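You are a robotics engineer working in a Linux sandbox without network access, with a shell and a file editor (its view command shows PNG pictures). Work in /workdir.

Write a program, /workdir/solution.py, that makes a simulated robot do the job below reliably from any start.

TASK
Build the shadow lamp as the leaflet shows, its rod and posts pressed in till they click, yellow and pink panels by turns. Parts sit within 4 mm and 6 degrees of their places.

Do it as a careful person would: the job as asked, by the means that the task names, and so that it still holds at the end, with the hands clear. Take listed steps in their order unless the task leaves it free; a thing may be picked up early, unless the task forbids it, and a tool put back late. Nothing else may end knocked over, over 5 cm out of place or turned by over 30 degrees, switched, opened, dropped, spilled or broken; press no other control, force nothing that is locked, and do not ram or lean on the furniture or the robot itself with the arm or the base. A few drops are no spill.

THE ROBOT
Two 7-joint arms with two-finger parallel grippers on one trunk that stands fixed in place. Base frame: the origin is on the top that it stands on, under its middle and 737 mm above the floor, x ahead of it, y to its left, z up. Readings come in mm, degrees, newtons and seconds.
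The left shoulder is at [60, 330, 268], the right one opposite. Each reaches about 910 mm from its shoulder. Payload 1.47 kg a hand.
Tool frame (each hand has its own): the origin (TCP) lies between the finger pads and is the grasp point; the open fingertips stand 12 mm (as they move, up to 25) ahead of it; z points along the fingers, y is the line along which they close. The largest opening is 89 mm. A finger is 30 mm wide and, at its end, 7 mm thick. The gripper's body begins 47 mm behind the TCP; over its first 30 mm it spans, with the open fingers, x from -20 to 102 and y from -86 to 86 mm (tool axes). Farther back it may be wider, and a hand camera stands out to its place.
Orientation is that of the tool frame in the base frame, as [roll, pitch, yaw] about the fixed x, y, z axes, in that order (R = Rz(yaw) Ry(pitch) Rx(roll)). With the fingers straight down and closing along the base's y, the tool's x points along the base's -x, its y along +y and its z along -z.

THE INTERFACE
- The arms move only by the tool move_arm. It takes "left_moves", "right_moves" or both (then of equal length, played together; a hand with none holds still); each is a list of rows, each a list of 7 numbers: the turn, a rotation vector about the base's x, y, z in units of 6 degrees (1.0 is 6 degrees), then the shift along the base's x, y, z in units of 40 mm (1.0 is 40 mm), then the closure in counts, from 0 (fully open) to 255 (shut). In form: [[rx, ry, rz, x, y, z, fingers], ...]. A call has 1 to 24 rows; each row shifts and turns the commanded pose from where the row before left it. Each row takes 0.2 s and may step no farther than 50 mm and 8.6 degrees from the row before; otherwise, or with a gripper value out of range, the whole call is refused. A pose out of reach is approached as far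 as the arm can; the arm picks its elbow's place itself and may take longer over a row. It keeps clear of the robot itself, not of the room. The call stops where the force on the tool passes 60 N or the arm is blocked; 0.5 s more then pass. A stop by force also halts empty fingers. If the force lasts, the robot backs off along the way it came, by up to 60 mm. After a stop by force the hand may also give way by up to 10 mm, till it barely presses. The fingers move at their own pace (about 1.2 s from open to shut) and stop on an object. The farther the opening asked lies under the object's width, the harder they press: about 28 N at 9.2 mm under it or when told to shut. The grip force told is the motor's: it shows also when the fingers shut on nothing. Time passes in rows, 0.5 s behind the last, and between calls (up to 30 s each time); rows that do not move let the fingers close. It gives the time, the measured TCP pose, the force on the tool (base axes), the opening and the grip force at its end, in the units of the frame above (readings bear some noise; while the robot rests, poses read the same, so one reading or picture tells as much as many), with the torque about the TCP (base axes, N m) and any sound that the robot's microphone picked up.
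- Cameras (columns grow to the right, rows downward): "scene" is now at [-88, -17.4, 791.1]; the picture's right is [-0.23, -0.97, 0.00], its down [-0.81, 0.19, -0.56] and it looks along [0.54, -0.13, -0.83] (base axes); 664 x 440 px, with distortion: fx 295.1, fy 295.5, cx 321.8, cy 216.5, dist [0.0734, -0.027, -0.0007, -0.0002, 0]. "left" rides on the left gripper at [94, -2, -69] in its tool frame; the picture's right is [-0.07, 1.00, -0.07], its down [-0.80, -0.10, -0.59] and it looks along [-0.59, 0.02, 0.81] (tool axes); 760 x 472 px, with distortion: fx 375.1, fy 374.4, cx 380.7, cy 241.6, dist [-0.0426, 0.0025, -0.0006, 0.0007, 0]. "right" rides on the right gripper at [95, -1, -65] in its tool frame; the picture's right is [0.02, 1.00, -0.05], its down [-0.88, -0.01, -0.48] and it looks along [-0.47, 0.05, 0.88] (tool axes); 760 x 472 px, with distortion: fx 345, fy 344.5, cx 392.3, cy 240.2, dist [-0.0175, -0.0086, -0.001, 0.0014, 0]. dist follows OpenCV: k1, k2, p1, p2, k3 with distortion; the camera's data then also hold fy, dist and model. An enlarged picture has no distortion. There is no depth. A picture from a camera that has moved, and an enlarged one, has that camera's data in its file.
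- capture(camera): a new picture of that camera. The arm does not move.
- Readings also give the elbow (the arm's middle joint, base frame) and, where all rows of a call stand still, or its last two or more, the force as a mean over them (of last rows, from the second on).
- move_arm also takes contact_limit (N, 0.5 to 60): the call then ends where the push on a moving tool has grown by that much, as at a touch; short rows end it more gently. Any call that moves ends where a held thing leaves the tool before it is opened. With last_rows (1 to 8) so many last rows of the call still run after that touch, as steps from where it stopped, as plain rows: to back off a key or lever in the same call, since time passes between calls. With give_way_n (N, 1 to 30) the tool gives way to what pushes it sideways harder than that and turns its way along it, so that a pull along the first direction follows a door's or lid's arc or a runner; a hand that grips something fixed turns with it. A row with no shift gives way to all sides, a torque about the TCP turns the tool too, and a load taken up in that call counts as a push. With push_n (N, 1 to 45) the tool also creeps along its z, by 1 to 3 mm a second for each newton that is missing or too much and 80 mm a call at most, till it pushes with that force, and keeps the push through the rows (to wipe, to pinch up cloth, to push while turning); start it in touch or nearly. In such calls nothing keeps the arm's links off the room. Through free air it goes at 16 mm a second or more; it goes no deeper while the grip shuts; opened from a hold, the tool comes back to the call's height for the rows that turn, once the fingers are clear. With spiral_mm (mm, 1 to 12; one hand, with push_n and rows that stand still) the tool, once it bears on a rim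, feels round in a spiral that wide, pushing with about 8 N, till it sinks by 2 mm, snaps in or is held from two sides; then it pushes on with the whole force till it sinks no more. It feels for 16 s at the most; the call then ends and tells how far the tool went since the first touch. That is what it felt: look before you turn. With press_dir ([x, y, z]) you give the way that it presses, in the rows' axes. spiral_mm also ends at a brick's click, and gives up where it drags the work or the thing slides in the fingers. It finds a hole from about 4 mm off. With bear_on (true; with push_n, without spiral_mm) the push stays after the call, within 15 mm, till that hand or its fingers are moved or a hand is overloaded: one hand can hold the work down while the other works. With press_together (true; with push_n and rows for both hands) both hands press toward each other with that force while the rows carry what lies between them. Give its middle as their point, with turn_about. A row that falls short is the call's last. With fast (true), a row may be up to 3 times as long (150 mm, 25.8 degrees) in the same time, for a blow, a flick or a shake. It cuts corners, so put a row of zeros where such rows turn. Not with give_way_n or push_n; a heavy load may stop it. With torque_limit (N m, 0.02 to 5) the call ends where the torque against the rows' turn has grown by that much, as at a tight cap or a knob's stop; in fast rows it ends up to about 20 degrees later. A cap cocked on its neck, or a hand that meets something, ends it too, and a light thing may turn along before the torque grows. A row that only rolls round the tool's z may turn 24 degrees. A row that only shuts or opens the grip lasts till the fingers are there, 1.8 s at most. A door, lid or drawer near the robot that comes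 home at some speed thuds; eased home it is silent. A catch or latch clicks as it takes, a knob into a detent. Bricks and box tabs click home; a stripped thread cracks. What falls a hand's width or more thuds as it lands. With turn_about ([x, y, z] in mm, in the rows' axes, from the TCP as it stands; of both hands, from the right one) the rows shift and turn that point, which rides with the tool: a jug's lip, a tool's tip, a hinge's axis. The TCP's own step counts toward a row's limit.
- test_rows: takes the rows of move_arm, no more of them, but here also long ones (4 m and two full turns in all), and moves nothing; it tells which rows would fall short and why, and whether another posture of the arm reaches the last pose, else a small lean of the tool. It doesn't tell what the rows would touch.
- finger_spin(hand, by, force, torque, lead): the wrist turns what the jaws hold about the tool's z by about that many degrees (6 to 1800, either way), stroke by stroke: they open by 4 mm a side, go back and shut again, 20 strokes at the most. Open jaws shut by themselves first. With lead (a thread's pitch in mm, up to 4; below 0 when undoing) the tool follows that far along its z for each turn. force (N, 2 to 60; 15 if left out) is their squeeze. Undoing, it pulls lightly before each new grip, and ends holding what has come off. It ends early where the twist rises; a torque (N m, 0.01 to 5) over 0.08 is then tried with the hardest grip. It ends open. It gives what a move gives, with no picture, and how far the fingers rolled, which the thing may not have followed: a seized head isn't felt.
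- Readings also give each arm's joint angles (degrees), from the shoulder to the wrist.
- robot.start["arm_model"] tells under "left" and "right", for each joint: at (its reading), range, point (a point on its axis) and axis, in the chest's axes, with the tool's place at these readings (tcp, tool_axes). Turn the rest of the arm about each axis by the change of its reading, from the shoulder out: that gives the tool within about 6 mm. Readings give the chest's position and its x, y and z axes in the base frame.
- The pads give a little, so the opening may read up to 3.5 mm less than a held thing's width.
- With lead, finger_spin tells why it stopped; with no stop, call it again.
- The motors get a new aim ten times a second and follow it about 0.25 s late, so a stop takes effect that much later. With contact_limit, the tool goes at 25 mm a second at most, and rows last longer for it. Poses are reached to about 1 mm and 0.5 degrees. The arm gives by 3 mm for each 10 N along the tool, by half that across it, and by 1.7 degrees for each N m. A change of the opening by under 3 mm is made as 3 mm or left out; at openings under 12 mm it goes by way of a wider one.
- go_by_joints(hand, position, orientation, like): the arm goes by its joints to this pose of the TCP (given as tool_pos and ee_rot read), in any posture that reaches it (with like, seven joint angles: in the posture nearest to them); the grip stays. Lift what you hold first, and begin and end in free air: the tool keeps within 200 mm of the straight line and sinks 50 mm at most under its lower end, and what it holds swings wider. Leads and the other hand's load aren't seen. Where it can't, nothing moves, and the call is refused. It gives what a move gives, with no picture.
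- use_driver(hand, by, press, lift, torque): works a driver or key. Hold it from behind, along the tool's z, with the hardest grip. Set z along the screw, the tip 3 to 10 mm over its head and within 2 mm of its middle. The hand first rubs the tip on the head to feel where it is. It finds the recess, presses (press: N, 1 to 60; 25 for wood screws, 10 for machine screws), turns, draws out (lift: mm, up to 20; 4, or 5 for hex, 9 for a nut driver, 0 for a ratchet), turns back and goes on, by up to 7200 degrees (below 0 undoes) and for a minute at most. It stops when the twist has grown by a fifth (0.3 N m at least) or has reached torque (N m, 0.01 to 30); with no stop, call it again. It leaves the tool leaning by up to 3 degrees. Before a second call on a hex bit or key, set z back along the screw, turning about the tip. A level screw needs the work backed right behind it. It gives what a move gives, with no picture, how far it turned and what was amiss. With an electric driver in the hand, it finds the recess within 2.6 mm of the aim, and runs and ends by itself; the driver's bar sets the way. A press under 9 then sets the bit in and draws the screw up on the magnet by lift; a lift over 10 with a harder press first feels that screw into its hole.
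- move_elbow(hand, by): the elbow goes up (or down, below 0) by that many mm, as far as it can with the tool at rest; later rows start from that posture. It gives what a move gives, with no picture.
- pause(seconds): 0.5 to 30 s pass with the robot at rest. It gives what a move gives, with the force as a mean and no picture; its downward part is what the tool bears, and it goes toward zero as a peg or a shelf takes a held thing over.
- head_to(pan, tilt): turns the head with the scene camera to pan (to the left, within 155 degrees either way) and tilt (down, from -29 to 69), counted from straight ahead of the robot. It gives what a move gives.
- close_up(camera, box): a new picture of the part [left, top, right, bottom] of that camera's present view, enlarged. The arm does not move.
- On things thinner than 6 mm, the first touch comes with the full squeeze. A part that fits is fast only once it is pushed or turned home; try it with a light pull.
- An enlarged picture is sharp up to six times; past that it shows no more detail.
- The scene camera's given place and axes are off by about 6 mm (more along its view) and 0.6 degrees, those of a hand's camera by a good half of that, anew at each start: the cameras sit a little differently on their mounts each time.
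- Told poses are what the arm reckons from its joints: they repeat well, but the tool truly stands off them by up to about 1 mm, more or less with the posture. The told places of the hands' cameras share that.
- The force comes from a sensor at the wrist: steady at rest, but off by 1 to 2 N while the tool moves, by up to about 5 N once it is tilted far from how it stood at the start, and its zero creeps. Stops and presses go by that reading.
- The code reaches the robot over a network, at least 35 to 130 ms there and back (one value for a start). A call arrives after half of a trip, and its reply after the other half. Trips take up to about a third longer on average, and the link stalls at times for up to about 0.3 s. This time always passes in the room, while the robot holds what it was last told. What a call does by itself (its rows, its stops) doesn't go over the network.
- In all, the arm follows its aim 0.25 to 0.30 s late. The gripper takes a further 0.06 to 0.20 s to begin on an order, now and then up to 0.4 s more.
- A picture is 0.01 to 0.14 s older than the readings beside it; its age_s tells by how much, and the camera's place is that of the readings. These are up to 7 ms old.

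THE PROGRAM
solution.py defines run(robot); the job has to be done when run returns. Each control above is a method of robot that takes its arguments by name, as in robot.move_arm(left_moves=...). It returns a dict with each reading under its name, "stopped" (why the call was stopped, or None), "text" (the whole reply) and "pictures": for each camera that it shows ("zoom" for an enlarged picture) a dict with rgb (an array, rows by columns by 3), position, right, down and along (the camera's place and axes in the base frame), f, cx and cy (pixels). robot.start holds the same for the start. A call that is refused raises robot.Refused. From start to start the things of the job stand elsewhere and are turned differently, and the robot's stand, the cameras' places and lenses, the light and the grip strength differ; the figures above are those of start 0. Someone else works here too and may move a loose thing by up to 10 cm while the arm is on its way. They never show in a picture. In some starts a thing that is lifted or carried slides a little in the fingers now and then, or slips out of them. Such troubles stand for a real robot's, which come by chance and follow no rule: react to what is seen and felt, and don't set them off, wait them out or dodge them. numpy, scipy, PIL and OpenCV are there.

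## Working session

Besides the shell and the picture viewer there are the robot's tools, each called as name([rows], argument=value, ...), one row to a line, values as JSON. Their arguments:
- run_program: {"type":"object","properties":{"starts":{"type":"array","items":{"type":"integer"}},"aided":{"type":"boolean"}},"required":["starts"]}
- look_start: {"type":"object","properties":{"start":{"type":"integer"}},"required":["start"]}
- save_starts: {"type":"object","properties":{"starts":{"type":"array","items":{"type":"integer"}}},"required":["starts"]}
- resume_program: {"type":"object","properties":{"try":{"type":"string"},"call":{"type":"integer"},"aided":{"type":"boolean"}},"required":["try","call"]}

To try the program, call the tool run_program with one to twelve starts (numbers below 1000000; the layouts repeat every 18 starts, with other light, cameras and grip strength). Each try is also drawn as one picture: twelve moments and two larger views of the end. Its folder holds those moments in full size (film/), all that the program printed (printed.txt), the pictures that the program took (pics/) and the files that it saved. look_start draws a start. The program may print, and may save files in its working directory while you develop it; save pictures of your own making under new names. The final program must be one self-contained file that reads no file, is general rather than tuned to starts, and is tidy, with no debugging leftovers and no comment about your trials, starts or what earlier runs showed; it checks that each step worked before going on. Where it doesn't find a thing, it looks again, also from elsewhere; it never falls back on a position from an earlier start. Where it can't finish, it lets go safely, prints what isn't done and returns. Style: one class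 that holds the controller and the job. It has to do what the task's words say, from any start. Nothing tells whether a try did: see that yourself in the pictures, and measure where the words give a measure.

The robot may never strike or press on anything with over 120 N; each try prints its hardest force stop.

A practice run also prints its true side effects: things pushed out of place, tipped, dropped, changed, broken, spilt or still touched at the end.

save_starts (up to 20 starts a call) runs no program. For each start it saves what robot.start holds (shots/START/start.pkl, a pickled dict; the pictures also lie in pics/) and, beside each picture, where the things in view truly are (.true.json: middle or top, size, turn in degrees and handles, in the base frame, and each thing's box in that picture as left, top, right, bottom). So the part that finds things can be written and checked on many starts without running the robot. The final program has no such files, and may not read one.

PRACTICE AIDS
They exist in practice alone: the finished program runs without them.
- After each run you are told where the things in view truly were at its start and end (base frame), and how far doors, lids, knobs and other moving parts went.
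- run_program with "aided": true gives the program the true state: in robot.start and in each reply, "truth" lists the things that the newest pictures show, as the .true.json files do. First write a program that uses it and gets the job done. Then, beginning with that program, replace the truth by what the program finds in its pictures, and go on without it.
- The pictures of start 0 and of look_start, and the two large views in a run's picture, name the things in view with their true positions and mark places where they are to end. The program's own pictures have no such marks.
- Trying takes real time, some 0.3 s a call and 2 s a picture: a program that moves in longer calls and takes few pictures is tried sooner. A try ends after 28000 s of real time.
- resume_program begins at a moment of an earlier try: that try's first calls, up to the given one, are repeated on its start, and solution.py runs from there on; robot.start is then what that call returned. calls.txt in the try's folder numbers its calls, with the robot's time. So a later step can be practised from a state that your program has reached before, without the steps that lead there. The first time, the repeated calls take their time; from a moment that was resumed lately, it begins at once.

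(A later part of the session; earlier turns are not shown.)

run_program(starts=[78,79,80,81,82,83,84,85,86], aided=false)

```text
start 78: the program ran to its end; ended at 818 s after 695 calls; force stops 0; side effects: none; picture: runs/036_start78/film.png
truly, at the start (base frame, mm): white light ring middle [743.0, 86.0, 16.0], turned 27.0 degrees; shadow drum middle [580.0, 14.0, 52.0], turned 8.0 degrees; yellow lamp panel middle [578.0, 195.0, 78.0], turned 41.0 degrees; pink lamp panel middle [530.0, 257.0, 78.0], turned 45.0 degrees; yellow lamp panel middle [653.0, 108.0, 78.0], turned -127.0 degrees; pink lamp panel middle [601.0, 321.0, 78.0], turned -149.0 degrees; yellow lamp panel middle [664.0, 253.0, 78.0], turned -141.0 degrees; pink lamp panel middle [723.0, 179.0, 78.0], turned -136.0 degrees; lamp roof middle [214.0, -60.0, 38.0], turned 95.0 degrees; brass pivot rod middle [371.0, -79.0, 70.0], turned 177.0 degrees; bamboo post middle [276.0, -239.0, 88.0], turned -154.0 degrees; bamboo post middle [330.0, -177.0, 88.0], turned 152.0 degrees; bamboo post middle [396.0, -135.0, 88.0], turned -132.0 degrees; bamboo post middle [254.0, -178.0, 88.0], turned -136.0 degrees; bamboo post middle [290.0, -141.0, 88.0], turned -126.0 degrees; bamboo post middle [329.0, -113.0, 88.0], turned 30.0 degrees
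truly, at the end (base frame, mm): white light ring middle [429.0, 75.0, 43.0], turned 66.0 degrees; shadow drum middle [428.0, 76.0, 113.0], turned 21.0 degrees; yellow lamp panel middle [471.0, 27.0, 89.0], turned 41.0 degrees; pink lamp panel middle [387.0, 125.0, 89.0], turned 41.0 degrees; yellow lamp panel middle [366.0, 62.0, 89.0], turned -79.0 degrees; pink lamp panel middle [408.0, 14.0, 89.0], turned 161.0 degrees; yellow lamp panel middle [451.0, 139.0, 89.0], turned 161.0 degrees; pink lamp panel middle [490.0, 87.0, 89.0], turned -79.0 degrees; lamp roof middle [429.0, 75.0, 192.0], turned 161.0 degrees; brass pivot rod middle [429.0, 76.0, 81.0], turned -154.0 degrees; bamboo post middle [372.0, 27.0, 100.0], turned -125.0 degrees; bamboo post middle [443.0, 3.0, 100.0], turned 170.0 degrees; bamboo post middle [485.0, 124.0, 100.0], turned -120.0 degrees; bamboo post middle [414.0, 149.0, 100.0], turned -78.0 degrees; bamboo post middle [499.0, 51.0, 100.0], turned -112.0 degrees; bamboo post middle [358.0, 100.0, 100.0], turned 43.0 degrees
The lamp is built.

start 79: the program ran to its end; ended at 851 s after 662 calls; force stops 0; side effects: none; picture: runs/036_start79/film.png
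truly, at the start (base frame, mm): white light ring middle [465.0, -112.0, 22.0], turned -106.0 degrees; shadow drum middle [552.0, -13.0, 55.0], turned -123.0 degrees; yellow lamp panel middle [474.0, 275.0, 81.0], turned -147.0 degrees; pink lamp panel middle [574.0, 185.0, 81.0], turned -144.0 degrees; yellow lamp panel middle [628.0, 150.0, 81.0], turned -134.0 degrees; pink lamp panel middle [557.0, 337.0, 81.0], turned -142.0 degrees; yellow lamp panel middle [695.0, 205.0, 81.0], turned -139.0 degrees; pink lamp panel middle [651.0, 250.0, 81.0], turned -130.0 degrees; lamp roof middle [158.0, -110.0, 39.0], turned 96.0 degrees; brass pivot rod middle [349.0, -61.0, 72.0], turned -42.0 degrees; bamboo post middle [253.0, -261.0, 92.0], turned 135.0 degrees; bamboo post middle [326.0, -184.0, 92.0], turned 52.0 degrees; bamboo post middle [371.0, -167.0, 92.0], turned -172.0 degrees; bamboo post middle [225.0, -231.0, 92.0], turned 80.0 degrees; bamboo post middle [292.0, -151.0, 92.0], turned -114.0 degrees; bamboo post middle [352.0, -109.0, 92.0], turned -38.0 degrees
truly, at the end (base frame, mm): white light ring middle [409.0, 71.0, 45.0], turned -158.0 degrees; shadow drum middle [409.0, 72.0, 117.0], turned -107.0 degrees; yellow lamp panel middle [430.0, 135.0, 93.0], turned 162.0 degrees; pink lamp panel middle [475.0, 85.0, 93.0], turned 102.0 degrees; yellow lamp panel middle [344.0, 58.0, 93.0], turned -78.0 degrees; pink lamp panel middle [389.0, 8.0, 93.0], turned 162.0 degrees; yellow lamp panel middle [454.0, 22.0, 93.0], turned -138.0 degrees; pink lamp panel middle [365.0, 122.0, 93.0], turned -138.0 degrees; lamp roof middle [410.0, 72.0, 199.0], turned 161.0 degrees; bamboo post middle [352.0, 21.0, 104.0], turned 149.0 degrees; bamboo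 post middle [425.0, -4.0, 104.0], turned 66.0 degrees; bamboo post middle [467.0, 123.0, 104.0], turned -155.0 degrees; bamboo post middle [394.0, 147.0, 104.0], turned 138.0 degrees; bamboo post middle [482.0, 47.0, 104.0], turned -101.0 degrees; bamboo post middle [336.0, 96.0, 104.0], turned -22.0 degrees; leaflet middle [221.0, 249.0, 132.0], turned 42.0 degrees
The lamp is built.

start 80: the program ran to its end; ended at 814 s after 628 calls; force stops 0; side effects: none; picture: runs/036_start80/film.png
truly, at the start (base frame, mm): white light ring middle [510.0, -91.0, 23.0], turned 103.0 degrees; shadow drum middle [576.0, 54.0, 56.0], turned 99.0 degrees; yellow lamp panel middle [461.0, 295.0, 82.0], turned -145.0 degrees; pink lamp panel middle [555.0, 211.0, 82.0], turned -132.0 degrees; yellow lamp panel middle [545.0, 326.0, 82.0], turned 50.0 degrees; pink lamp panel middle [643.0, 133.0, 82.0], turned 33.0 degrees; yellow lamp panel middle [671.0, 218.0, 82.0], turned -144.0 degrees; pink lamp panel middle [644.0, 265.0, 82.0], turned -131.0 degrees; lamp roof middle [237.0, -117.0, 41.0], turned -18.0 degrees; brass pivot rod middle [342.0, -75.0, 74.0], turned -19.0 degrees; bamboo post middle [334.0, -267.0, 93.0], turned -69.0 degrees; bamboo post middle [335.0, -207.0, 93.0], turned -27.0 degrees; bamboo post middle [397.0, -143.0, 93.0], turned 143.0 degrees; bamboo post middle [277.0, -211.0, 93.0], turned 82.0 degrees; bamboo post middle [299.0, -187.0, 93.0], turned -1.0 degrees; bamboo post middle [343.0, -115.0, 93.0], turned -19.0 degrees
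truly, at the end (base frame, mm): shadow drum middle [417.0, 69.0, 119.0], turned 68.0 degrees; yellow lamp panel middle [403.0, 3.0, 94.0], turned 167.0 degrees; pink lamp panel middle [466.0, 23.0, 94.0], turned -133.0 degrees; yellow lamp panel middle [368.0, 115.0, 94.0], turned 47.0 degrees; pink lamp panel middle [354.0, 50.0, 94.0], turned -73.0 degrees; yellow lamp panel middle [481.0, 88.0, 94.0], turned 107.0 degrees; pink lamp panel middle [433.0, 134.0, 94.0], turned 167.0 degrees; lamp roof middle [418.0, 68.0, 201.0], turned 47.0 degrees; bamboo post middle [342.0, 87.0, 105.0], turned -26.0 degrees; bamboo post middle [493.0, 51.0, 105.0], turned 2.0 degrees; bamboo post middle [470.0, 125.0, 105.0], turned 172.0 degrees; bamboo post middle [395.0, 143.0, 105.0], turned 103.0 degrees; bamboo post middle [440.0, -5.0, 105.0], turned -19.0 degrees; bamboo post middle [364.0, 12.0, 105.0], turned -4.0 degrees; leaflet middle [201.0, 222.0, 132.0], turned 49.0 degrees
The lamp is built.

start 81: the program ran to its end; ended at 758 s after 616 calls; force stops 0; side effects: none; picture: runs/036_start81/film.png
truly, at the start (base frame, mm): white light ring middle [440.0, -177.0, 21.0], turned 112.0 degrees; shadow drum middle [547.0, 1.0, 55.0], turned 11.0 degrees; yellow lamp panel middle [475.0, 234.0, 81.0], turned -127.0 degrees; pink lamp panel middle [545.0, 147.0, 81.0], turned -113.0 degrees; yellow lamp panel middle [676.0, 185.0, 81.0], turned 49.0 degrees; pink lamp panel middle [522.0, 340.0, 81.0], turned -141.0 degrees; yellow lamp panel middle [610.0, 137.0, 81.0], turned -135.0 degrees; pink lamp panel middle [598.0, 269.0, 81.0], turned 45.0 degrees; lamp roof middle [196.0, -146.0, 39.0], turned -120.0 degrees; brass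 pivot rod middle [335.0, -127.0, 72.0], turned -15.0 degrees; bamboo post middle [305.0, -311.0, 92.0], turned -41.0 degrees; bamboo post middle [368.0, -259.0, 92.0], turned -134.0 degrees; bamboo post middle [385.0, -230.0, 92.0], turned 80.0 degrees; bamboo post middle [273.0, -250.0, 92.0], turned 65.0 degrees; bamboo post middle [325.0, -210.0, 92.0], turned -145.0 degrees; bamboo post middle [320.0, -172.0, 92.0], turned 63.0 degrees
truly, at the end (base frame, mm): shadow drum middle [396.0, 31.0, 117.0], turned 9.0 degrees; yellow lamp panel middle [447.0, -13.0, 93.0], turned -132.0 degrees; pink lamp panel middle [346.0, 76.0, 93.0], turned -132.0 degrees; yellow lamp panel middle [410.0, 97.0, 93.0], turned -12.0 degrees; pink lamp panel middle [383.0, -37.0, 93.0], turned 168.0 degrees; yellow lamp panel middle [332.0, 10.0, 93.0], turned 108.0 degrees; pink lamp panel middle [460.0, 53.0, 93.0], turned -72.0 degrees; lamp roof middle [396.0, 31.0, 201.0], turned -72.0 degrees; brass pivot rod middle [396.0, 31.0, 85.0], turned 13.0 degrees; bamboo post middle [472.0, 16.0, 104.0], turned -13.0 degrees; bamboo post middle [371.0, 105.0, 104.0], turned -104.0 degrees; bamboo post middle [320.0, 47.0, 104.0], turned 108.0 degrees; bamboo post middle [421.0, -43.0, 104.0], turned 93.0 degrees; bamboo post middle [345.0, -27.0, 104.0], turned -131.0 degrees; bamboo post middle [448.0, 89.0, 104.0], turned 91.0 degrees; leaflet middle [217.0, 232.0, 131.0], turned 51.0 degrees
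The lamp is built.

start 82: the program ran to its end; ended at 1447 s after 993 calls; force stops 0; side effects: none; picture: runs/036_start82/film.png
truly, at the start (base frame, mm): white light ring middle [499.0, -133.0, 18.0], turned -97.0 degrees; shadow drum middle [597.0, -37.0, 50.0], turned -62.0 degrees; yellow lamp panel middle [662.0, 363.0, 36.0], turned 76.0 degrees; pink lamp panel middle [601.0, 124.0, 76.0], turned 36.0 degrees; yellow lamp panel middle [659.0, 46.0, 76.0], turned 36.0 degrees; pink lamp panel middle [622.0, 260.0, 76.0], turned 36.0 degrees; yellow lamp panel middle [680.0, 181.0, 76.0], turned 36.0 degrees; pink lamp panel middle [737.0, 103.0, 76.0], turned 36.0 degrees; lamp roof middle [217.0, -92.0, 35.0], turned 37.0 degrees; brass pivot rod middle [368.0, -106.0, 68.0], turned 36.0 degrees; bamboo post middle [276.0, -286.0, 87.0], turned 36.0 degrees; bamboo post middle [327.0, -249.0, 87.0], turned 36.0 degrees; bamboo post middle [378.0, -212.0, 87.0], turned 36.0 degrees; bamboo post middle [241.0, -239.0, 87.0], turned 36.0 degrees; bamboo post middle [292.0, -202.0, 87.0], turned 36.0 degrees; bamboo post middle [343.0, -165.0, 87.0], turned 36.0 degrees
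truly, at the end (base frame, mm): white light ring middle [434.0, 20.0, 41.0], turned -95.0 degrees; shadow drum middle [434.0, 19.0, 112.0], turned -106.0 degrees; yellow lamp panel middle [368.0, 12.0, 88.0], turned 97.0 degrees; pink lamp panel middle [394.0, 72.0, 88.0], turned 37.0 degrees; yellow lamp panel middle [473.0, -33.0, 88.0], turned 37.0 degrees; pink lamp panel middle [407.0, -41.0, 88.0], turned -23.0 degrees; yellow lamp panel middle [459.0, 80.0, 88.0], turned -23.0 degrees; pink lamp panel middle [499.0, 28.0, 88.0], turned 97.0 degrees; lamp roof middle [434.0, 19.0, 193.0], turned 97.0 degrees; brass pivot rod middle [433.0, 20.0, 80.0], turned 54.0 degrees; bamboo post middle [424.0, 95.0, 99.0], turned 66.0 degrees; bamboo post middle [364.0, 49.0, 99.0], turned 67.0 degrees; bamboo post middle [443.0, -55.0, 99.0], turned 52.0 degrees; bamboo post middle [503.0, -10.0, 99.0], turned 85.0 degrees; bamboo post middle [373.0, -26.0, 99.0], turned 53.0 degrees; bamboo post middle [494.0, 65.0, 99.0], turned 66.0 degrees
Trouble with part 12 of 16: it was not found.
Trouble with part 12 of 16: it was not found.
Trouble with part 12 of 16: it was not found.
Trouble with part 12 of 16: the arm does not reach there.
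Trouble with part 12 of 16: the arm does not reach there.
Trouble with part 12 of 16: the arm does not reach there.
Trouble with part 12 of 16: the fingers missed it.
Trouble with part 12 of 16: it was not found.
The lamp is built.

start 83: the program ran to its end; ended at 923 s after 718 calls; force stops 0; side effects: none; picture: runs/036_start83/film.png
truly, at the start (base frame, mm): white light ring middle [674.0, 345.0, 16.0], turned -81.0 degrees; shadow drum middle [648.0, 115.0, 48.0], turned 148.0 degrees; yellow lamp panel middle [450.0, 457.0, 74.0], turned 95.0 degrees; pink lamp panel middle [497.0, 359.0, 74.0], turned -106.0 degrees; yellow lamp panel middle [604.0, 455.0, 74.0], turned -110.0 degrees; pink lamp panel middle [399.0, 376.0, 74.0], turned 98.0 degrees; yellow lamp panel middle [544.0, 447.0, 74.0], turned -91.0 degrees; pink lamp panel middle [596.0, 346.0, 74.0], turned -83.0 degrees; lamp roof middle [397.0, -152.0, 33.0], turned 106.0 degrees; brass pivot rod middle [514.0, 21.0, 66.0], turned 160.0 degrees; bamboo post middle [602.0, -179.0, 84.0], turned -112.0 degrees; bamboo post middle [605.0, -117.0, 84.0], turned 137.0 degrees; bamboo post middle [593.0, -33.0, 84.0], turned 7.0 degrees; bamboo post middle [523.0, -149.0, 84.0], turned 18.0 degrees; bamboo post middle [557.0, -67.0, 84.0], turned -125.0 degrees; bamboo post middle [539.0, -42.0, 84.0], turned 31.0 degrees
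truly, at the end (base frame, mm): white light ring middle [485.0, 166.0, 39.0], turned -49.0 degrees; shadow drum middle [485.0, 167.0, 109.0], turned 148.0 degrees; yellow lamp panel middle [420.0, 175.0, 85.0], turned 83.0 degrees; pink lamp panel middle [459.0, 227.0, 85.0], turned -156.0 degrees; yellow lamp panel middle [511.0, 107.0, 85.0], turned -157.0 degrees; pink lamp panel middle [447.0, 115.0, 85.0], turned 144.0 degrees; yellow lamp panel middle [524.0, 219.0, 85.0], turned 143.0 degrees; pink lamp panel middle [549.0, 160.0, 85.0], turned -97.0 degrees; lamp roof middle [485.0, 166.0, 189.0], turned 143.0 degrees; brass pivot rod middle [485.0, 167.0, 77.0], turned 176.0 degrees; bamboo post middle [416.0, 137.0, 96.0], turned -65.0 degrees; bamboo post middle [476.0, 92.0, 96.0], turned 139.0 degrees; bamboo post middle [554.0, 197.0, 96.0], turned 24.0 degrees; bamboo post middle [545.0, 122.0, 96.0], turned 35.0 degrees; bamboo post middle [493.0, 241.0, 96.0], turned -94.0 degrees; bamboo post middle [424.0, 211.0, 96.0], turned 92.0 degrees
The lamp is built.

start 84: the program ran to its end; ended at 879 s after 699 calls; force stops 0; side effects: none; picture: runs/036_start84/film.png
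truly, at the start (base frame, mm): white light ring middle [528.0, -62.0, 10.0], turned 7.0 degrees; shadow drum middle [558.0, 56.0, 45.0], turned 163.0 degrees; yellow lamp panel middle [656.0, 271.0, 70.0], turned -122.0 degrees; pink lamp panel middle [531.0, 234.0, 70.0], turned -129.0 degrees; yellow lamp panel middle [603.0, 176.0, 70.0], turned -129.0 degrees; pink lamp panel middle [600.0, 303.0, 70.0], turned -130.0 degrees; yellow lamp panel middle [537.0, 357.0, 70.0], turned -139.0 degrees; pink lamp panel middle [459.0, 293.0, 70.0], turned -129.0 degrees; lamp roof middle [221.0, -69.0, 31.0], turned -62.0 degrees; brass pivot rod middle [372.0, -50.0, 62.0], turned 105.0 degrees; bamboo post middle [338.0, -238.0, 80.0], turned -29.0 degrees; bamboo post middle [365.0, -156.0, 80.0], turned 114.0 degrees; bamboo post middle [407.0, -130.0, 80.0], turned 77.0 degrees; bamboo post middle [299.0, -199.0, 80.0], turned 108.0 degrees; bamboo post middle [338.0, -124.0, 80.0], turned -33.0 degrees; bamboo post middle [364.0, -95.0, 80.0], turned 107.0 degrees
truly, at the end (base frame, mm): shadow drum middle [408.0, 96.0, 104.0], turned 149.0 degrees; yellow lamp panel middle [456.0, 57.0, 81.0], turned -128.0 degrees; pink lamp panel middle [466.0, 119.0, 81.0], turned 112.0 degrees; yellow lamp panel middle [350.0, 72.0, 81.0], turned 112.0 degrees; pink lamp panel middle [398.0, 34.0, 81.0], turned 172.0 degrees; yellow lamp panel middle [417.0, 158.0, 81.0], turned 172.0 degrees; pink lamp panel middle [359.0, 136.0, 81.0], turned -128.0 degrees; lamp roof middle [408.0, 96.0, 181.0], turned -8.0 degrees; brass pivot rod middle [407.0, 96.0, 73.0], turned 139.0 degrees; bamboo post middle [479.0, 86.0, 91.0], turned 0.0 degrees; bamboo post middle [452.0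, 153.0, 91.0], turned 146.0 degrees; bamboo post middle [381.0, 163.0, 91.0], turned 108.0 degrees; bamboo post middle [363.0, 40.0, 91.0], turned 127.0 degrees; bamboo post middle [434.0, 29.0, 91.0], turned 2.0 degrees; bamboo post middle [336.0, 107.0, 91.0], turned 113.0 degrees; leaflet middle [195.0, 238.0, 126.0], turned 51.0 degrees
The lamp is built.

start 85: the program ran to its end; ended at 854 s after 696 calls; force stops 0; side effects: none; picture: runs/036_start85/film.png
truly, at the start (base frame, mm): white light ring middle [768.0, -309.0, 18.0], turned -73.0 degrees; shadow drum middle [583.0, -268.0, 49.0], turned 62.0 degrees; yellow lamp panel middle [781.0, -265.0, 74.0], turned 175.0 degrees; pink lamp panel middle [718.0, -232.0, 74.0], turned 167.0 degrees; yellow lamp panel middle [708.0, -137.0, 74.0], turned 169.0 degrees; pink lamp panel middle [797.0, -137.0, 74.0], turned 164.0 degrees; yellow lamp panel middle [771.0, -39.0, 74.0], turned -161.0 degrees; pink lamp panel middle [695.0, -39.0, 74.0], turned 177.0 degrees; lamp roof middle [263.0, -103.0, 35.0], turned 47.0 degrees; brass pivot rod middle [391.0, -199.0, 66.0], turned 48.0 degrees; bamboo post middle [229.0, -265.0, 84.0], turned 43.0 degrees; bamboo post middle [286.0, -288.0, 84.0], turned -103.0 degrees; bamboo post middle [348.0, -273.0, 84.0], turned -6.0 degrees; bamboo post middle [215.0, -205.0, 84.0], turned -179.0 degrees; bamboo post middle [246.0, -244.0, 84.0], turned 87.0 degrees; bamboo post middle [344.0, -231.0, 84.0], turned -81.0 degrees
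truly, at the end (base frame, mm): white light ring middle [508.0, -140.0, 41.0], turned 37.0 degrees; shadow drum middle [508.0, -139.0, 108.0], turned 76.0 degrees; yellow lamp panel middle [453.0, -107.0, 85.0], turned -121.0 degrees; pink lamp panel middle [508.0, -76.0, 85.0], turned 180.0 degrees; yellow lamp panel middle [507.0, -202.0, 85.0], turned 180.0 degrees; pink lamp panel middle [453.0, -170.0, 85.0], turned 120.0 degrees; yellow lamp panel middle [562.0, -108.0, 85.0], turned 120.0 degrees; pink lamp panel middle [562.0, -170.0, 85.0], turned -120.0 degrees; lamp roof middle [508.0, -140.0, 186.0], turned 60.0 degrees; brass pivot rod middle [507.0, -139.0, 78.0], turned 48.0 degrees; bamboo post middle [471.0, -202.0, 96.0], turned 73.0 degrees; bamboo post middle [543.0, -202.0, 96.0], turned -88.0 degrees; bamboo post middle [471.0, -76.0, 96.0], turned 10.0 degrees; bamboo post middle [434.0, -139.0, 96.0], turned -164.0 degrees; bamboo post middle [580.0, -140.0, 96.0], turned 57.0 degrees; bamboo post middle [544.0, -76.0, 96.0], turned -79.0 degrees
The lamp is built.

start 86: the program ran to its end; ended at 919 s after 731 calls; force stops 0; side effects: none; picture: runs/036_start86/film.png
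truly, at the start (base frame, mm): white light ring middle [439.0, -166.0, 19.0], turned -114.0 degrees; shadow drum middle [556.0, 14.0, 53.0], turned 20.0 degrees; yellow lamp panel middle [440.0, 256.0, 79.0], turned -117.0 degrees; pink lamp panel middle [505.0, 191.0, 79.0], turned -133.0 degrees; yellow lamp panel middle [640.0, 186.0, 79.0], turned -111.0 degrees; pink lamp panel middle [511.0, 329.0, 79.0], turned -128.0 degrees; yellow lamp panel middle [567.0, 259.0, 79.0], turned -113.0 degrees; pink lamp panel middle [589.0, 116.0, 79.0], turned -140.0 degrees; lamp roof middle [182.0, -187.0, 37.0], turned -94.0 degrees; brass pivot rod middle [328.0, -122.0, 71.0], turned -96.0 degrees; bamboo post middle [287.0, -337.0, 90.0], turned 127.0 degrees; bamboo post middle [361.0, -263.0, 90.0], turned 130.0 degrees; bamboo post middle [382.0, -249.0, 90.0], turned 162.0 degrees; bamboo post middle [256.0, -281.0, 90.0], turned -86.0 degrees; bamboo post middle [295.0, -210.0, 90.0], turned -125.0 degrees; bamboo post middle [359.0, -166.0, 90.0], turned -37.0 degrees
truly, at the end (base frame, mm): white light ring middle [390.0, 25.0, 43.0], turned -92.0 degrees; shadow drum middle [389.0, 25.0, 116.0], turned 29.0 degrees; yellow lamp panel middle [441.0, -19.0, 91.0], turned -130.0 degrees; pink lamp panel middle [337.0, 68.0, 91.0], turned -130.0 degrees; yellow lamp panel middle [325.0, 3.0, 91.0], turned 110.0 degrees; pink lamp panel middle [378.0, -42.0, 91.0], turned 170.0 degrees; yellow lamp panel middle [401.0, 93.0, 91.0], turned 170.0 degrees; pink lamp panel middle [453.0, 47.0, 91.0], turned 110.0 degrees; lamp roof middle [389.0, 24.0, 199.0], turned -70.0 degrees; brass pivot rod middle [389.0, 24.0, 83.0], turned -59.0 degrees; bamboo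 post middle [312.0, 38.0, 102.0], turned -174.0 degrees; bamboo post middle [339.0, -35.0, 102.0], turned 160.0 degrees; bamboo post middle [466.0, 11.0, 102.0], turned 178.0 degrees; bamboo post middle [363.0, 98.0, 102.0], turned -40.0 degrees; bamboo post middle [415.0, -49.0, 102.0], turned -109.0 degrees; bamboo post middle [439.0, 84.0, 102.0], turned -22.0 degrees
Trouble with part 3 of 16: the arm was stopped on its way.
The lamp is built.
```

run_program(starts=[87,88,89,90,91,92,93,94,95], aided=false)

```text
start 87: the program ran to its end; ended at 785 s after 625 calls; force stops 0; side effects: none; picture: runs/037_start87/film.png
truly, at the start (base frame, mm): white light ring middle [473.0, -116.0, 19.0], turned -105.0 degrees; shadow drum middle [552.0, -11.0, 51.0], turned -162.0 degrees; yellow lamp panel middle [511.0, 155.0, 76.0], turned -129.0 degrees; pink lamp panel middle [520.0, 298.0, 76.0], turned 56.0 degrees; yellow lamp panel middle [638.0, 153.0, 76.0], turned -119.0 degrees; pink lamp panel middle [458.0, 240.0, 76.0], turned -144.0 degrees; yellow lamp panel middle [585.0, 229.0, 76.0], turned -138.0 degrees; pink lamp panel middle [599.0, 59.0, 76.0], turned -146.0 degrees; lamp roof middle [143.0, -150.0, 36.0], turned -29.0 degrees; brass pivot rod middle [338.0, -94.0, 68.0], turned 170.0 degrees; bamboo post middle [245.0, -314.0, 87.0], turned 166.0 degrees; bamboo post middle [288.0, -234.0, 87.0], turned -97.0 degrees; bamboo post middle [327.0, -214.0, 87.0], turned -102.0 degrees; bamboo post middle [233.0, -245.0, 87.0], turned -7.0 degrees; bamboo post middle [258.0, -187.0, 87.0], turned 88.0 degrees; bamboo post middle [308.0, -161.0, 87.0], turned -13.0 degrees
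truly, at the end (base frame, mm): white light ring middle [379.0, 27.0, 42.0], turned -100.0 degrees; shadow drum middle [380.0, 28.0, 111.0], turned -159.0 degrees; yellow lamp panel middle [334.0, 73.0, 88.0], turned -135.0 degrees; pink lamp panel middle [397.0, 90.0, 88.0], turned -15.0 degrees; yellow lamp panel middle [442.0, 45.0, 88.0], turned -75.0 degrees; pink lamp panel middle [317.0, 12.0, 88.0], turned 105.0 degrees; yellow lamp panel middle [362.0, -34.0, 88.0], turned 165.0 degrees; pink lamp panel middle [425.0, -18.0, 88.0], turned -135.0 degrees; lamp roof middle [379.0, 28.0, 191.0], turned -15.0 degrees; brass pivot rod middle [379.0, 28.0, 80.0], turned -171.0 degrees; bamboo post middle [360.0, 100.0, 98.0], turned -147.0 degrees; bamboo post middle [307.0, 47.0, 98.0], turned -64.0 degrees; bamboo post middle [432.0, 80.0, 98.0], turned -85.0 degrees; bamboo post middle [327.0, -25.0, 98.0], turned -20.0 degrees; bamboo post middle [398.0, -44.0, 98.0], turned 106.0 degrees; bamboo post middle [451.0, 8.0, 98.0], turned 21.0 degrees
The lamp is built.

start 88: the program ran to its end; ended at 849 s after 678 calls; force stops 0; side effects: none; picture: runs/037_start88/film.png
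truly, at the start (base frame, mm): white light ring middle [655.0, 60.0, 18.0], turned 6.0 degrees; shadow drum middle [553.0, 1.0, 50.0], turned -2.0 degrees; yellow lamp panel middle [611.0, 143.0, 76.0], turned -133.0 degrees; pink lamp panel middle [506.0, 242.0, 76.0], turned -135.0 degrees; yellow lamp panel middle [570.0, 165.0, 76.0], turned -129.0 degrees; pink lamp panel middle [608.0, 260.0, 76.0], turned 46.0 degrees; yellow lamp panel middle [568.0, 310.0, 76.0], turned 47.0 degrees; pink lamp panel middle [699.0, 213.0, 76.0], turned -147.0 degrees; lamp roof middle [201.0, -66.0, 35.0], turned -17.0 degrees; brass pivot rod middle [374.0, -96.0, 67.0], turned -128.0 degrees; bamboo post middle [290.0, -267.0, 86.0], turned 116.0 degrees; bamboo post middle [371.0, -210.0, 86.0], turned -28.0 degrees; bamboo post middle [398.0, -177.0, 86.0], turned 14.0 degrees; bamboo post middle [252.0, -250.0, 86.0], turned 151.0 degrees; bamboo post middle [306.0, -162.0, 86.0], turned 133.0 degrees; bamboo post middle [363.0, -118.0, 86.0], turned -161.0 degrees
truly, at the end (base frame, mm): white light ring middle [418.0, 57.0, 41.0], turned 6.0 degrees; shadow drum middle [418.0, 56.0, 111.0], turned 12.0 degrees; yellow lamp panel middle [371.0, 101.0, 87.0], turned -134.0 degrees; pink lamp panel middle [463.0, 13.0, 87.0], turned -134.0 degrees; yellow lamp panel middle [480.0, 75.0, 87.0], turned 106.0 degrees; pink lamp panel middle [433.0, 119.0, 87.0], turned -14.0 degrees; yellow lamp panel middle [402.0, -6.0, 87.0], turned -14.0 degrees; pink lamp panel middle [356.0, 38.0, 87.0], turned 106.0 degrees; lamp roof middle [419.0, 56.0, 191.0], turned 46.0 degrees; brass pivot rod middle [418.0, 57.0, 79.0], turned -123.0 degrees; bamboo post middle [397.0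, 128.0, 98.0], turned 177.0 degrees; bamboo post middle [490.0, 38.0, 98.0], turned 1.0 degrees; bamboo post middle [345.0, 75.0, 98.0], turned 44.0 degrees; bamboo post middle [366.0, 3.0, 98.0], turned 166.0 degrees; bamboo post middle [438.0, -15.0, 98.0], turned 133.0 degrees; bamboo post middle [470.0, 110.0, 98.0], turned -147.0 degrees
The lamp is built.

start 89: the program ran to its end; ended at 852 s after 696 calls; force stops 0; side effects: none; picture: runs/037_start89/film.png
truly, at the start (base frame, mm): white light ring middle [684.0, -316.0, 14.0], turned -64.0 degrees; shadow drum middle [619.0, -262.0, 47.0], turned -154.0 degrees; yellow lamp panel middle [834.0, -240.0, 73.0], turned -2.0 degrees; pink lamp panel middle [729.0, -121.0, 73.0], turned 173.0 degrees; yellow lamp panel middle [837.0, -57.0, 73.0], turned -176.0 degrees; pink lamp panel middle [823.0, -155.0, 73.0], turned 167.0 degrees; yellow lamp panel middle [736.0, -237.0, 73.0], turned 178.0 degrees; pink lamp panel middle [755.0, -27.0, 73.0], turned 4.0 degrees; lamp roof middle [280.0, -65.0, 32.0], turned 57.0 degrees; brass pivot rod middle [397.0, -183.0, 65.0], turned 60.0 degrees; bamboo post middle [242.0, -276.0, 84.0], turned -83.0 degrees; bamboo post middle [272.0, -259.0, 84.0], turned -85.0 degrees; bamboo post middle [330.0, -273.0, 84.0], turned 57.0 degrees; bamboo post middle [226.0, -208.0, 84.0], turned -136.0 degrees; bamboo post middle [290.0, -210.0, 84.0], turned 124.0 degrees; bamboo post middle [372.0, -208.0, 84.0], turned -137.0 degrees
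truly, at the end (base frame, mm): white light ring middle [542.0, -124.0, 38.0], turned -125.0 degrees; shadow drum middle [542.0, -125.0, 109.0], turned -123.0 degrees; yellow lamp panel middle [486.0, -89.0, 85.0], turned 58.0 degrees; pink lamp panel middle [545.0, -58.0, 85.0], turned 177.0 degrees; yellow lamp panel middle [601.0, -93.0, 85.0], turned 118.0 degrees; pink lamp panel middle [483.0, -155.0, 85.0], turned 117.0 degrees; yellow lamp panel middle [539.0, -188.0, 85.0], turned 178.0 degrees; pink lamp panel middle [598.0, -160.0, 85.0], turned 58.0 degrees; lamp roof middle [542.0, -125.0, 191.0], turned 57.0 degrees; brass pivot rod middle [542.0, -124.0, 77.0], turned 44.0 degrees; bamboo post middle [583.0, -60.0, 96.0], turned -38.0 degrees; bamboo post middle [501.0, -189.0, 96.0], turned -101.0 degrees; bamboo post middle [507.0, -57.0, 96.0], turned 72.0 degrees; bamboo post middle [466.0, -121.0, 96.0], turned -121.0 degrees; bamboo post middle [577.0, -192.0, 96.0], turned 110.0 degrees; bamboo post middle [618.0, -128.0, 96.0], turned -138.0 degrees
The lamp is built.

start 90: the program ran to its end; ended at 865 s after 640 calls; force stops 0; side effects: none; picture: runs/037_start90/film.png
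truly, at the start (base frame, mm): white light ring middle [448.0, -225.0, 14.0], turned 96.0 degrees; shadow drum middle [547.0, -206.0, 46.0], turned 70.0 degrees; yellow lamp panel middle [672.0, -26.0, 71.0], turned -172.0 degrees; pink lamp panel middle [673.0, 36.0, 71.0], turned 180.0 degrees; yellow lamp panel middle [786.0, -111.0, 71.0], turned -165.0 degrees; pink lamp panel middle [763.0, 39.0, 71.0], turned -175.0 degrees; yellow lamp panel middle [688.0, -115.0, 71.0], turned 1.0 degrees; pink lamp panel middle [776.0, -32.0, 71.0], turned 7.0 degrees; lamp roof middle [238.0, -66.0, 31.0], turned 112.0 degrees; brass pivot rod middle [373.0, -126.0, 63.0], turned 97.0 degrees; bamboo post middle [193.0, -246.0, 81.0], turned 77.0 degrees; bamboo post middle [270.0, -229.0, 81.0], turned 36.0 degrees; bamboo post middle [317.0, -240.0, 81.0], turned 126.0 degrees; bamboo post middle [183.0, -186.0, 81.0], turned 152.0 degrees; bamboo post middle [284.0, -177.0, 81.0], turned 93.0 degrees; bamboo post middle [314.0, -179.0, 81.0], turned -37.0 degrees
truly, at the end (base frame, mm): white light ring middle [493.0, -55.0, 37.0], turned 107.0 degrees; shadow drum middle [493.0, -55.0, 106.0], turned 86.0 degrees; yellow lamp panel middle [434.0, -30.0, 82.0], turned -113.0 degrees; pink lamp panel middle [485.0, 8.0, 82.0], turned -173.0 degrees; yellow lamp panel middle [544.0, -17.0, 82.0], turned 127.0 degrees; pink lamp panel middle [441.0, -93.0, 82.0], turned 127.0 degrees; yellow lamp panel middle [499.0, -119.0, 82.0], turned 7.0 degrees; pink lamp panel middle [554.0, -81.0, 82.0], turned 67.0 degrees; lamp roof middle [492.0, -56.0, 185.0], turned 127.0 degrees; brass pivot rod middle [493.0, -55.0, 74.0], turned 109.0 degrees; bamboo post middle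 [419.0, -64.0, 93.0], turned 78.0 degrees; bamboo post middle [522.0, 13.0, 93.0], turned 67.0 degrees; bamboo post middle [448.0, 4.0, 93.0], turned 141.0 degrees; bamboo post middle [464.0, -123.0, 93.0], turned -178.0 degrees; bamboo post middle [537.0, -114.0, 93.0], turned 78.0 degrees; bamboo post middle [566.0, -46.0, 93.0], turned -36.0 degrees
The lamp is built.

start 91: the program ran to its end; ended at 852 s after 695 calls; force stops 0; side effects: none; picture: runs/037_start91/film.png
truly, at the start (base frame, mm): white light ring middle [470.0, -126.0, 17.0], turned -130.0 degrees; shadow drum middle [572.0, -11.0, 49.0], turned 70.0 degrees; yellow lamp panel middle [524.0, 185.0, 74.0], turned -126.0 degrees; pink lamp panel middle [453.0, 239.0, 74.0], turned -129.0 degrees; yellow lamp panel middle [514.0, 317.0, 74.0], turned -120.0 degrees; pink lamp panel middle [673.0, 207.0, 74.0], turned -126.0 degrees; yellow lamp panel middle [601.0, 226.0, 74.0], turned -133.0 degrees; pink lamp panel middle [621.0, 95.0, 74.0], turned -133.0 degrees; lamp roof middle [193.0, -205.0, 34.0], turned 138.0 degrees; brass pivot rod middle [357.0, -113.0, 66.0], turned -7.0 degrees; bamboo post middle [323.0, -310.0, 85.0], turned 87.0 degrees; bamboo post middle [352.0, -250.0, 85.0], turned 24.0 degrees; bamboo post middle [393.0, -212.0, 85.0], turned -120.0 degrees; bamboo post middle [292.0, -237.0, 85.0], turned -20.0 degrees; bamboo post middle [329.0, -216.0, 85.0], turned 176.0 degrees; bamboo post middle [347.0, -153.0, 85.0], turned 92.0 degrees
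truly, at the end (base frame, mm): white light ring middle [412.0, 29.0, 40.0], turned -131.0 degrees; shadow drum middle [412.0, 30.0, 109.0], turned 71.0 degrees; yellow lamp panel middle [363.0, 68.0, 86.0], turned -129.0 degrees; pink lamp panel middle [422.0, 95.0, 86.0], turned 171.0 degrees; yellow lamp panel middle [470.0, 52.0, 86.0], turned 111.0 degrees; pink lamp panel middle [352.0, 6.0, 86.0], turned 111.0 degrees; yellow lamp panel middle [402.0, -36.0, 86.0], turned 171.0 degrees; pink lamp panel middle [463.0, -10.0, 86.0], turned -129.0 degrees; lamp roof middle [413.0, 30.0, 188.0], turned 171.0 degrees; brass pivot rod middle [412.0, 30.0, 78.0], turned 16.0 degrees; bamboo post middle [339.0, 41.0, 96.0], turned 136.0 degrees; bamboo post middle [485.0, 18.0, 96.0], turned 62.0 degrees; bamboo post middle [459.0, 87.0, 96.0], turned -87.0 degrees; bamboo post middle [366.0, -28.0, 96.0], turned -6.0 degrees; bamboo post middle [385.0, 99.0, 96.0], turned -163.0 degrees; bamboo post middle [439.0, -40.0, 96.0], turned 110.0 degrees
The lamp is built.

start 92: the program ran to its end; ended at 858 s after 685 calls; force stops 0; side effects: none; picture: runs/037_start92/film.png
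truly, at the start (base frame, mm): white light ring middle [486.0, -297.0, 14.0], turned 109.0 degrees; shadow drum middle [608.0, -259.0, 46.0], turned 18.0 degrees; yellow lamp panel middle [699.0, -28.0, 71.0], turned -178.0 degrees; pink lamp panel middle [702.0, -124.0, 71.0], turned -178.0 degrees; yellow lamp panel middle [706.0, -219.0, 71.0], turned -178.0 degrees; pink lamp panel middle [783.0, -36.0, 71.0], turned -174.0 degrees; yellow lamp panel middle [790.0, -99.0, 71.0], turned -161.0 degrees; pink lamp panel middle [787.0, -236.0, 71.0], turned -170.0 degrees; lamp roof middle [244.0, -107.0, 31.0], turned -108.0 degrees; brass pivot rod middle [368.0, -175.0, 63.0], turned -121.0 degrees; bamboo post middle [223.0, -292.0, 82.0], turned -21.0 degrees; bamboo post middle [250.0, -291.0, 82.0], turned 77.0 degrees; bamboo post middle [330.0, -254.0, 82.0], turned -139.0 degrees; bamboo post middle [216.0, -206.0, 82.0], turned -122.0 degrees; bamboo post middle [247.0, -219.0, 82.0], turned -178.0 degrees; bamboo post middle [354.0, -203.0, 82.0], turned -13.0 degrees
truly, at the end (base frame, mm): white light ring middle [510.0, -116.0, 37.0], turned 121.0 degrees; shadow drum middle [510.0, -117.0, 106.0], turned 49.0 degrees; yellow lamp panel middle [453.0, -87.0, 83.0], turned -117.0 degrees; pink lamp panel middle [508.0, -52.0, 83.0], turned -177.0 degrees; yellow lamp panel middle [514.0, -180.0, 83.0], turned -177.0 degrees; pink lamp panel middle [456.0, -152.0, 83.0], turned 123.0 degrees; yellow lamp panel middle [565.0, -82.0, 83.0], turned 123.0 degrees; pink lamp panel middle [568.0, -147.0, 83.0], turned -117.0 degrees; lamp roof middle [511.0, -117.0, 186.0], turned -117.0 degrees; brass pivot rod middle [510.0, -117.0, 75.0], turned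 -107.0 degrees; bamboo post middle [476.0, -184.0, 94.0], turned 6.0 degrees; bamboo post middle [585.0, -113.0, 94.0], turned 78.0 degrees; bamboo post middle [551.0, -180.0, 94.0], turned -141.0 degrees; bamboo post middle [436.0, -121.0, 94.0], turned -105.0 degrees; bamboo post middle [544.0, -51.0, 94.0], turned 168.0 degrees; bamboo post middle [470.0, -55.0, 94.0], turned -13.0 degrees
The lamp is built.

start 93: the program ran to its end; ended at 879 s after 700 calls; force stops 0; side effects: none; picture: runs/037_start93/film.png
truly, at the start (base frame, mm): white light ring middle [397.0, -316.0, 20.0], turned 150.0 degrees; shadow drum middle [534.0, -320.0, 52.0], turned -63.0 degrees; yellow lamp panel middle [705.0, -75.0, 77.0], turned 178.0 degrees; pink lamp panel middle [700.0, -147.0, 77.0], turned -180.0 degrees; yellow lamp panel middle [699.0, -251.0, 77.0], turned -9.0 degrees; pink lamp panel middle [796.0, -98.0, 77.0], turned 166.0 degrees; yellow lamp panel middle [802.0, -153.0, 77.0], turned 177.0 degrees; pink lamp panel middle [798.0, -240.0, 77.0], turned 163.0 degrees; lamp roof middle [263.0, -130.0, 37.0], turned -7.0 degrees; brass pivot rod middle [407.0, -205.0, 69.0], turned 38.0 degrees; bamboo post middle [182.0, -284.0, 87.0], turned 103.0 degrees; bamboo post middle [243.0, -279.0, 87.0], turned 98.0 degrees; bamboo post middle [329.0, -268.0, 87.0], turned -43.0 degrees; bamboo post middle [227.0, -233.0, 87.0], turned -173.0 degrees; bamboo post middle [286.0, -228.0, 87.0], turned 15.0 degrees; bamboo post middle [309.0, -250.0, 87.0], turned 18.0 degrees
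truly, at the end (base frame, mm): white light ring middle [511.0, -152.0, 43.0], turned 137.0 degrees; shadow drum middle [512.0, -152.0, 111.0], turned -34.0 degrees; yellow lamp panel middle [458.0, -117.0, 88.0], turned -122.0 degrees; pink lamp panel middle [515.0, -88.0, 88.0], turned 178.0 degrees; yellow lamp panel middle [510.0, -218.0, 88.0], turned -2.0 degrees; pink lamp panel middle [455.0, -182.0, 88.0], turned 118.0 degrees; yellow lamp panel middle [566.0, -123.0, 88.0], turned 118.0 degrees; pink lamp panel middle [566.0, -186.0, 88.0], turned -122.0 degrees; lamp roof middle [511.0, -152.0, 191.0], turned -62.0 degrees; brass pivot rod middle [512.0, -152.0, 80.0], turned 56.0 degrees; bamboo post middle [546.0, -218.0, 99.0], turned 88.0 degrees; bamboo post middle [472.0, -214.0, 99.0], turned 121.0 degrees; bamboo post middle [586.0, -155.0, 99.0], turned -15.0 degrees; bamboo post middle [438.0, -149.0, 99.0], turned -158.0 degrees; bamboo post middle [477.0, -86.0, 99.0], turned 14.0 degrees; bamboo post middle [551.0, -90.0, 99.0], turned 64.0 degrees
The lamp is built.

start 94: the program ran to its end; ended at 845 s after 707 calls; force stops 0; side effects: none; picture: runs/037_start94/film.png
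truly, at the start (base frame, mm): white light ring middle [664.0, 375.0, 14.0], turned 127.0 degrees; shadow drum middle [640.0, 172.0, 45.0], turned -16.0 degrees; yellow lamp panel middle [377.0, 378.0, 70.0], turned -89.0 degrees; pink lamp panel middle [482.0, 386.0, 70.0], turned -101.0 degrees; yellow lamp panel middle [518.0, 467.0, 70.0], turned 96.0 degrees; pink lamp panel middle [602.0, 366.0, 70.0], turned 78.0 degrees; yellow lamp panel middle [388.0, 482.0, 70.0], turned -92.0 degrees; pink lamp panel middle [612.0, 439.0, 70.0], turned -88.0 degrees; lamp roof middle [422.0, -62.0, 31.0], turned -28.0 degrees; brass pivot rod middle [498.0, 43.0, 62.0], turned 11.0 degrees; bamboo post middle [607.0, -100.0, 80.0], turned 91.0 degrees; bamboo post middle [575.0, -57.0, 80.0], turned 24.0 degrees; bamboo post middle [581.0, -10.0, 80.0], turned 58.0 degrees; bamboo post middle [519.0, -129.0, 80.0], turned -86.0 degrees; bamboo post middle [543.0, -40.0, 80.0], turned 130.0 degrees; bamboo post middle [539.0, -13.0, 80.0], turned -159.0 degrees
truly, at the end (base frame, mm): white light ring middle [472.0, 187.0, 37.0], turned 167.0 degrees; shadow drum middle [472.0, 186.0, 104.0], turned -16.0 degrees; yellow lamp panel middle [507.0, 239.0, 81.0], turned -35.0 degrees; pink lamp panel middle [445.0, 243.0, 81.0], turned -154.0 degrees; yellow lamp panel middle [409.0, 191.0, 81.0], turned 85.0 degrees; pink lamp panel middle [535.0, 181.0, 81.0], turned 86.0 degrees; yellow lamp panel middle [500.0, 130.0, 81.0], turned -155.0 degrees; pink lamp panel middle [435.0, 134.0, 81.0], turned 145.0 degrees; lamp roof middle [472.0, 186.0, 182.0], turned -35.0 degrees; brass pivot rod middle [472.0, 187.0, 73.0], turned 20.0 degrees; bamboo post middle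 [466.0, 114.0, 92.0], turned 105.0 degrees; bamboo post middle [478.0, 259.0, 92.0], turned 53.0 degrees; bamboo post middle [538.0, 218.0, 92.0], turned 42.0 degrees; bamboo post middle [532.0, 145.0, 92.0], turned -75.0 degrees; bamboo post middle [412.0, 228.0, 92.0], turned 160.0 degrees; bamboo post middle [407.0, 155.0, 92.0], turned -144.0 degrees
The lamp is built.

start 95: the program ran to its end; ended at 1351 s after 862 calls; force stops 0; side effects: none; picture: runs/037_start95/film.png
truly, at the start (base frame, mm): white light ring middle [568.0, 3.0, 18.0], turned 18.0 degrees; shadow drum middle [601.0, 228.0, 50.0], turned 81.0 degrees; yellow lamp panel middle [428.0, 350.0, 76.0], turned -95.0 degrees; pink lamp panel middle [583.0, 331.0, 76.0], turned 74.0 degrees; yellow lamp panel middle [514.0, 338.0, 76.0], turned 73.0 degrees; pink lamp panel middle [496.0, 450.0, 76.0], turned 81.0 degrees; yellow lamp panel middle [410.0, 477.0, 76.0], turned 67.0 degrees; pink lamp panel middle [635.0, 432.0, 76.0], turned -88.0 degrees; lamp roof middle [411.0, -144.0, 36.0], turned 51.0 degrees; brass pivot rod middle [509.0, 43.0, 68.0], turned 20.0 degrees; bamboo post middle [599.0, -144.0, 86.0], turned -26.0 degrees; bamboo post middle [603.0, -79.0, 86.0], turned -94.0 degrees; bamboo post middle [597.0, -58.0, 86.0], turned -135.0 degrees; bamboo post middle [519.0, -132.0, 86.0], turned 114.0 degrees; bamboo post middle [540.0, -105.0, 86.0], turned 108.0 degrees; bamboo post middle [542.0, -30.0, 86.0], turned 92.0 degrees
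truly, at the end (base frame, mm): shadow drum middle [474.0, 161.0, 111.0], turned 81.0 degrees; yellow lamp panel middle [409.0, 168.0, 87.0], turned -96.0 degrees; pink lamp panel middle [583.0, 331.0, 76.0], turned 74.0 degrees; yellow lamp panel middle [422.0, -41.0, 35.0], turned 1.0 degrees; pink lamp panel middle [496.0, 451.0, 76.0], turned 81.0 degrees; yellow lamp panel middle [499.0, 104.0, 87.0], turned 24.0 degrees; pink lamp panel middle [635.0, 432.0, 76.0], turned -88.0 degrees; lamp roof middle [411.0, -143.0, 36.0], turned 51.0 degrees; bamboo post middle [465.0, 87.0, 98.0], turned -11.0 degrees; bamboo post middle [481.0, 235.0, 98.0], turned -49.0 degrees; bamboo post middle [542.0, 191.0, 98.0], turned 152.0 degrees; bamboo post middle [413.0, 205.0, 98.0], turned 144.0 degrees; bamboo post middle [405.0, 131.0, 98.0], turned 151.0 degrees; bamboo post middle [533.0, 117.0, 98.0], turned 102.0 degrees; yellow t-shirt middle [412.0, 649.0, 32.0], its own corners (two of the hem, then the upper outer ends) [[416.0, 728.0, 2.0], [416.0, 655.0, 2.0], [308.0, 611.0, 2.0], [494.0, 694.0, 2.0]], the middle of its top edge [379.0, 568.0, 6.0], 21% lying open
Trouble with part 11 of 16: the arm was stopped on its way.
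Trouble with part 12 of 16: no hand can get at it.
Trouble with part 12 of 16: no hand can get at it.
Trouble with part 12 of 16: no hand can get at it.
Trouble with part 12 of 16: no hand can get at it.
Trouble with part 12 of 16: no hand can get at it.
Trouble with part 12 of 16: no hand can get at it.
Trouble with part 12 of 16: it is not where it was.
Trouble with part 12 of 16: no hand can get at it.
Not done: 1 x yellow panel, 3 x pink panel, 1 x roof (no hand can get at it).
```

```bash
cd /workdir && md5sum solution.py && wc solution.py && ls runs | tail -30 && ls runs/037_start95 runs/036_start86 && cat runs/037_start95/printed.txt runs/036_start86/printed.txt runs/036_start82/printed.txt
```

```text
cb64d12442437ddfda64ff49fff7f350  solution.py
 1814 11249 93860 solution.py
033_start75
033_start76
033_start77
034_start52
035_start37
035_start39
035_start41
035_start43
035_start45
035_start47
035_start53
035_start56
036_start78
036_start79
036_start80
036_start81
036_start82
036_start83
036_start84
036_start85
036_start86
037_start87
037_start88
037_start89
037_start90
037_start91
037_start92
037_start93
037_start94
037_start95
runs/036_start86:
calls.txt
film
film.png
pics
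printed.txt
solution.py

runs/037_start95:
calls.txt
film
film.png
pics
printed.txt
solution.py
Trouble with part 11 of 16: the arm was stopped on its way.
Trouble with part 12 of 16: no hand can get at it.
Trouble with part 12 of 16: no hand can get at it.
Trouble with part 12 of 16: no hand can get at it.
Trouble with part 12 of 16: no hand can get at it.
Trouble with part 12 of 16: no hand can get at it.
Trouble with part 12 of 16: no hand can get at it.
Trouble with part 12 of 16: it is not where it was.
Trouble with part 12 of 16: no hand can get at it.
Not done: 1 x yellow panel, 3 x pink panel, 1 x roof (no hand can get at it).
Trouble with part 3 of 16: the arm was stopped on its way.
The lamp is built.
Trouble with part 12 of 16: it was not found.
Trouble with part 12 of 16: it was not found.
Trouble with part 12 of 16: it was not found.
Trouble with part 12 of 16: the arm does not reach there.
Trouble with part 12 of 16: the arm does not reach there.
Trouble with part 12 of 16: the arm does not reach there.
Trouble with part 12 of 16: the fingers missed it.
Trouble with part 12 of 16: it was not found.
The lamp is built.
```

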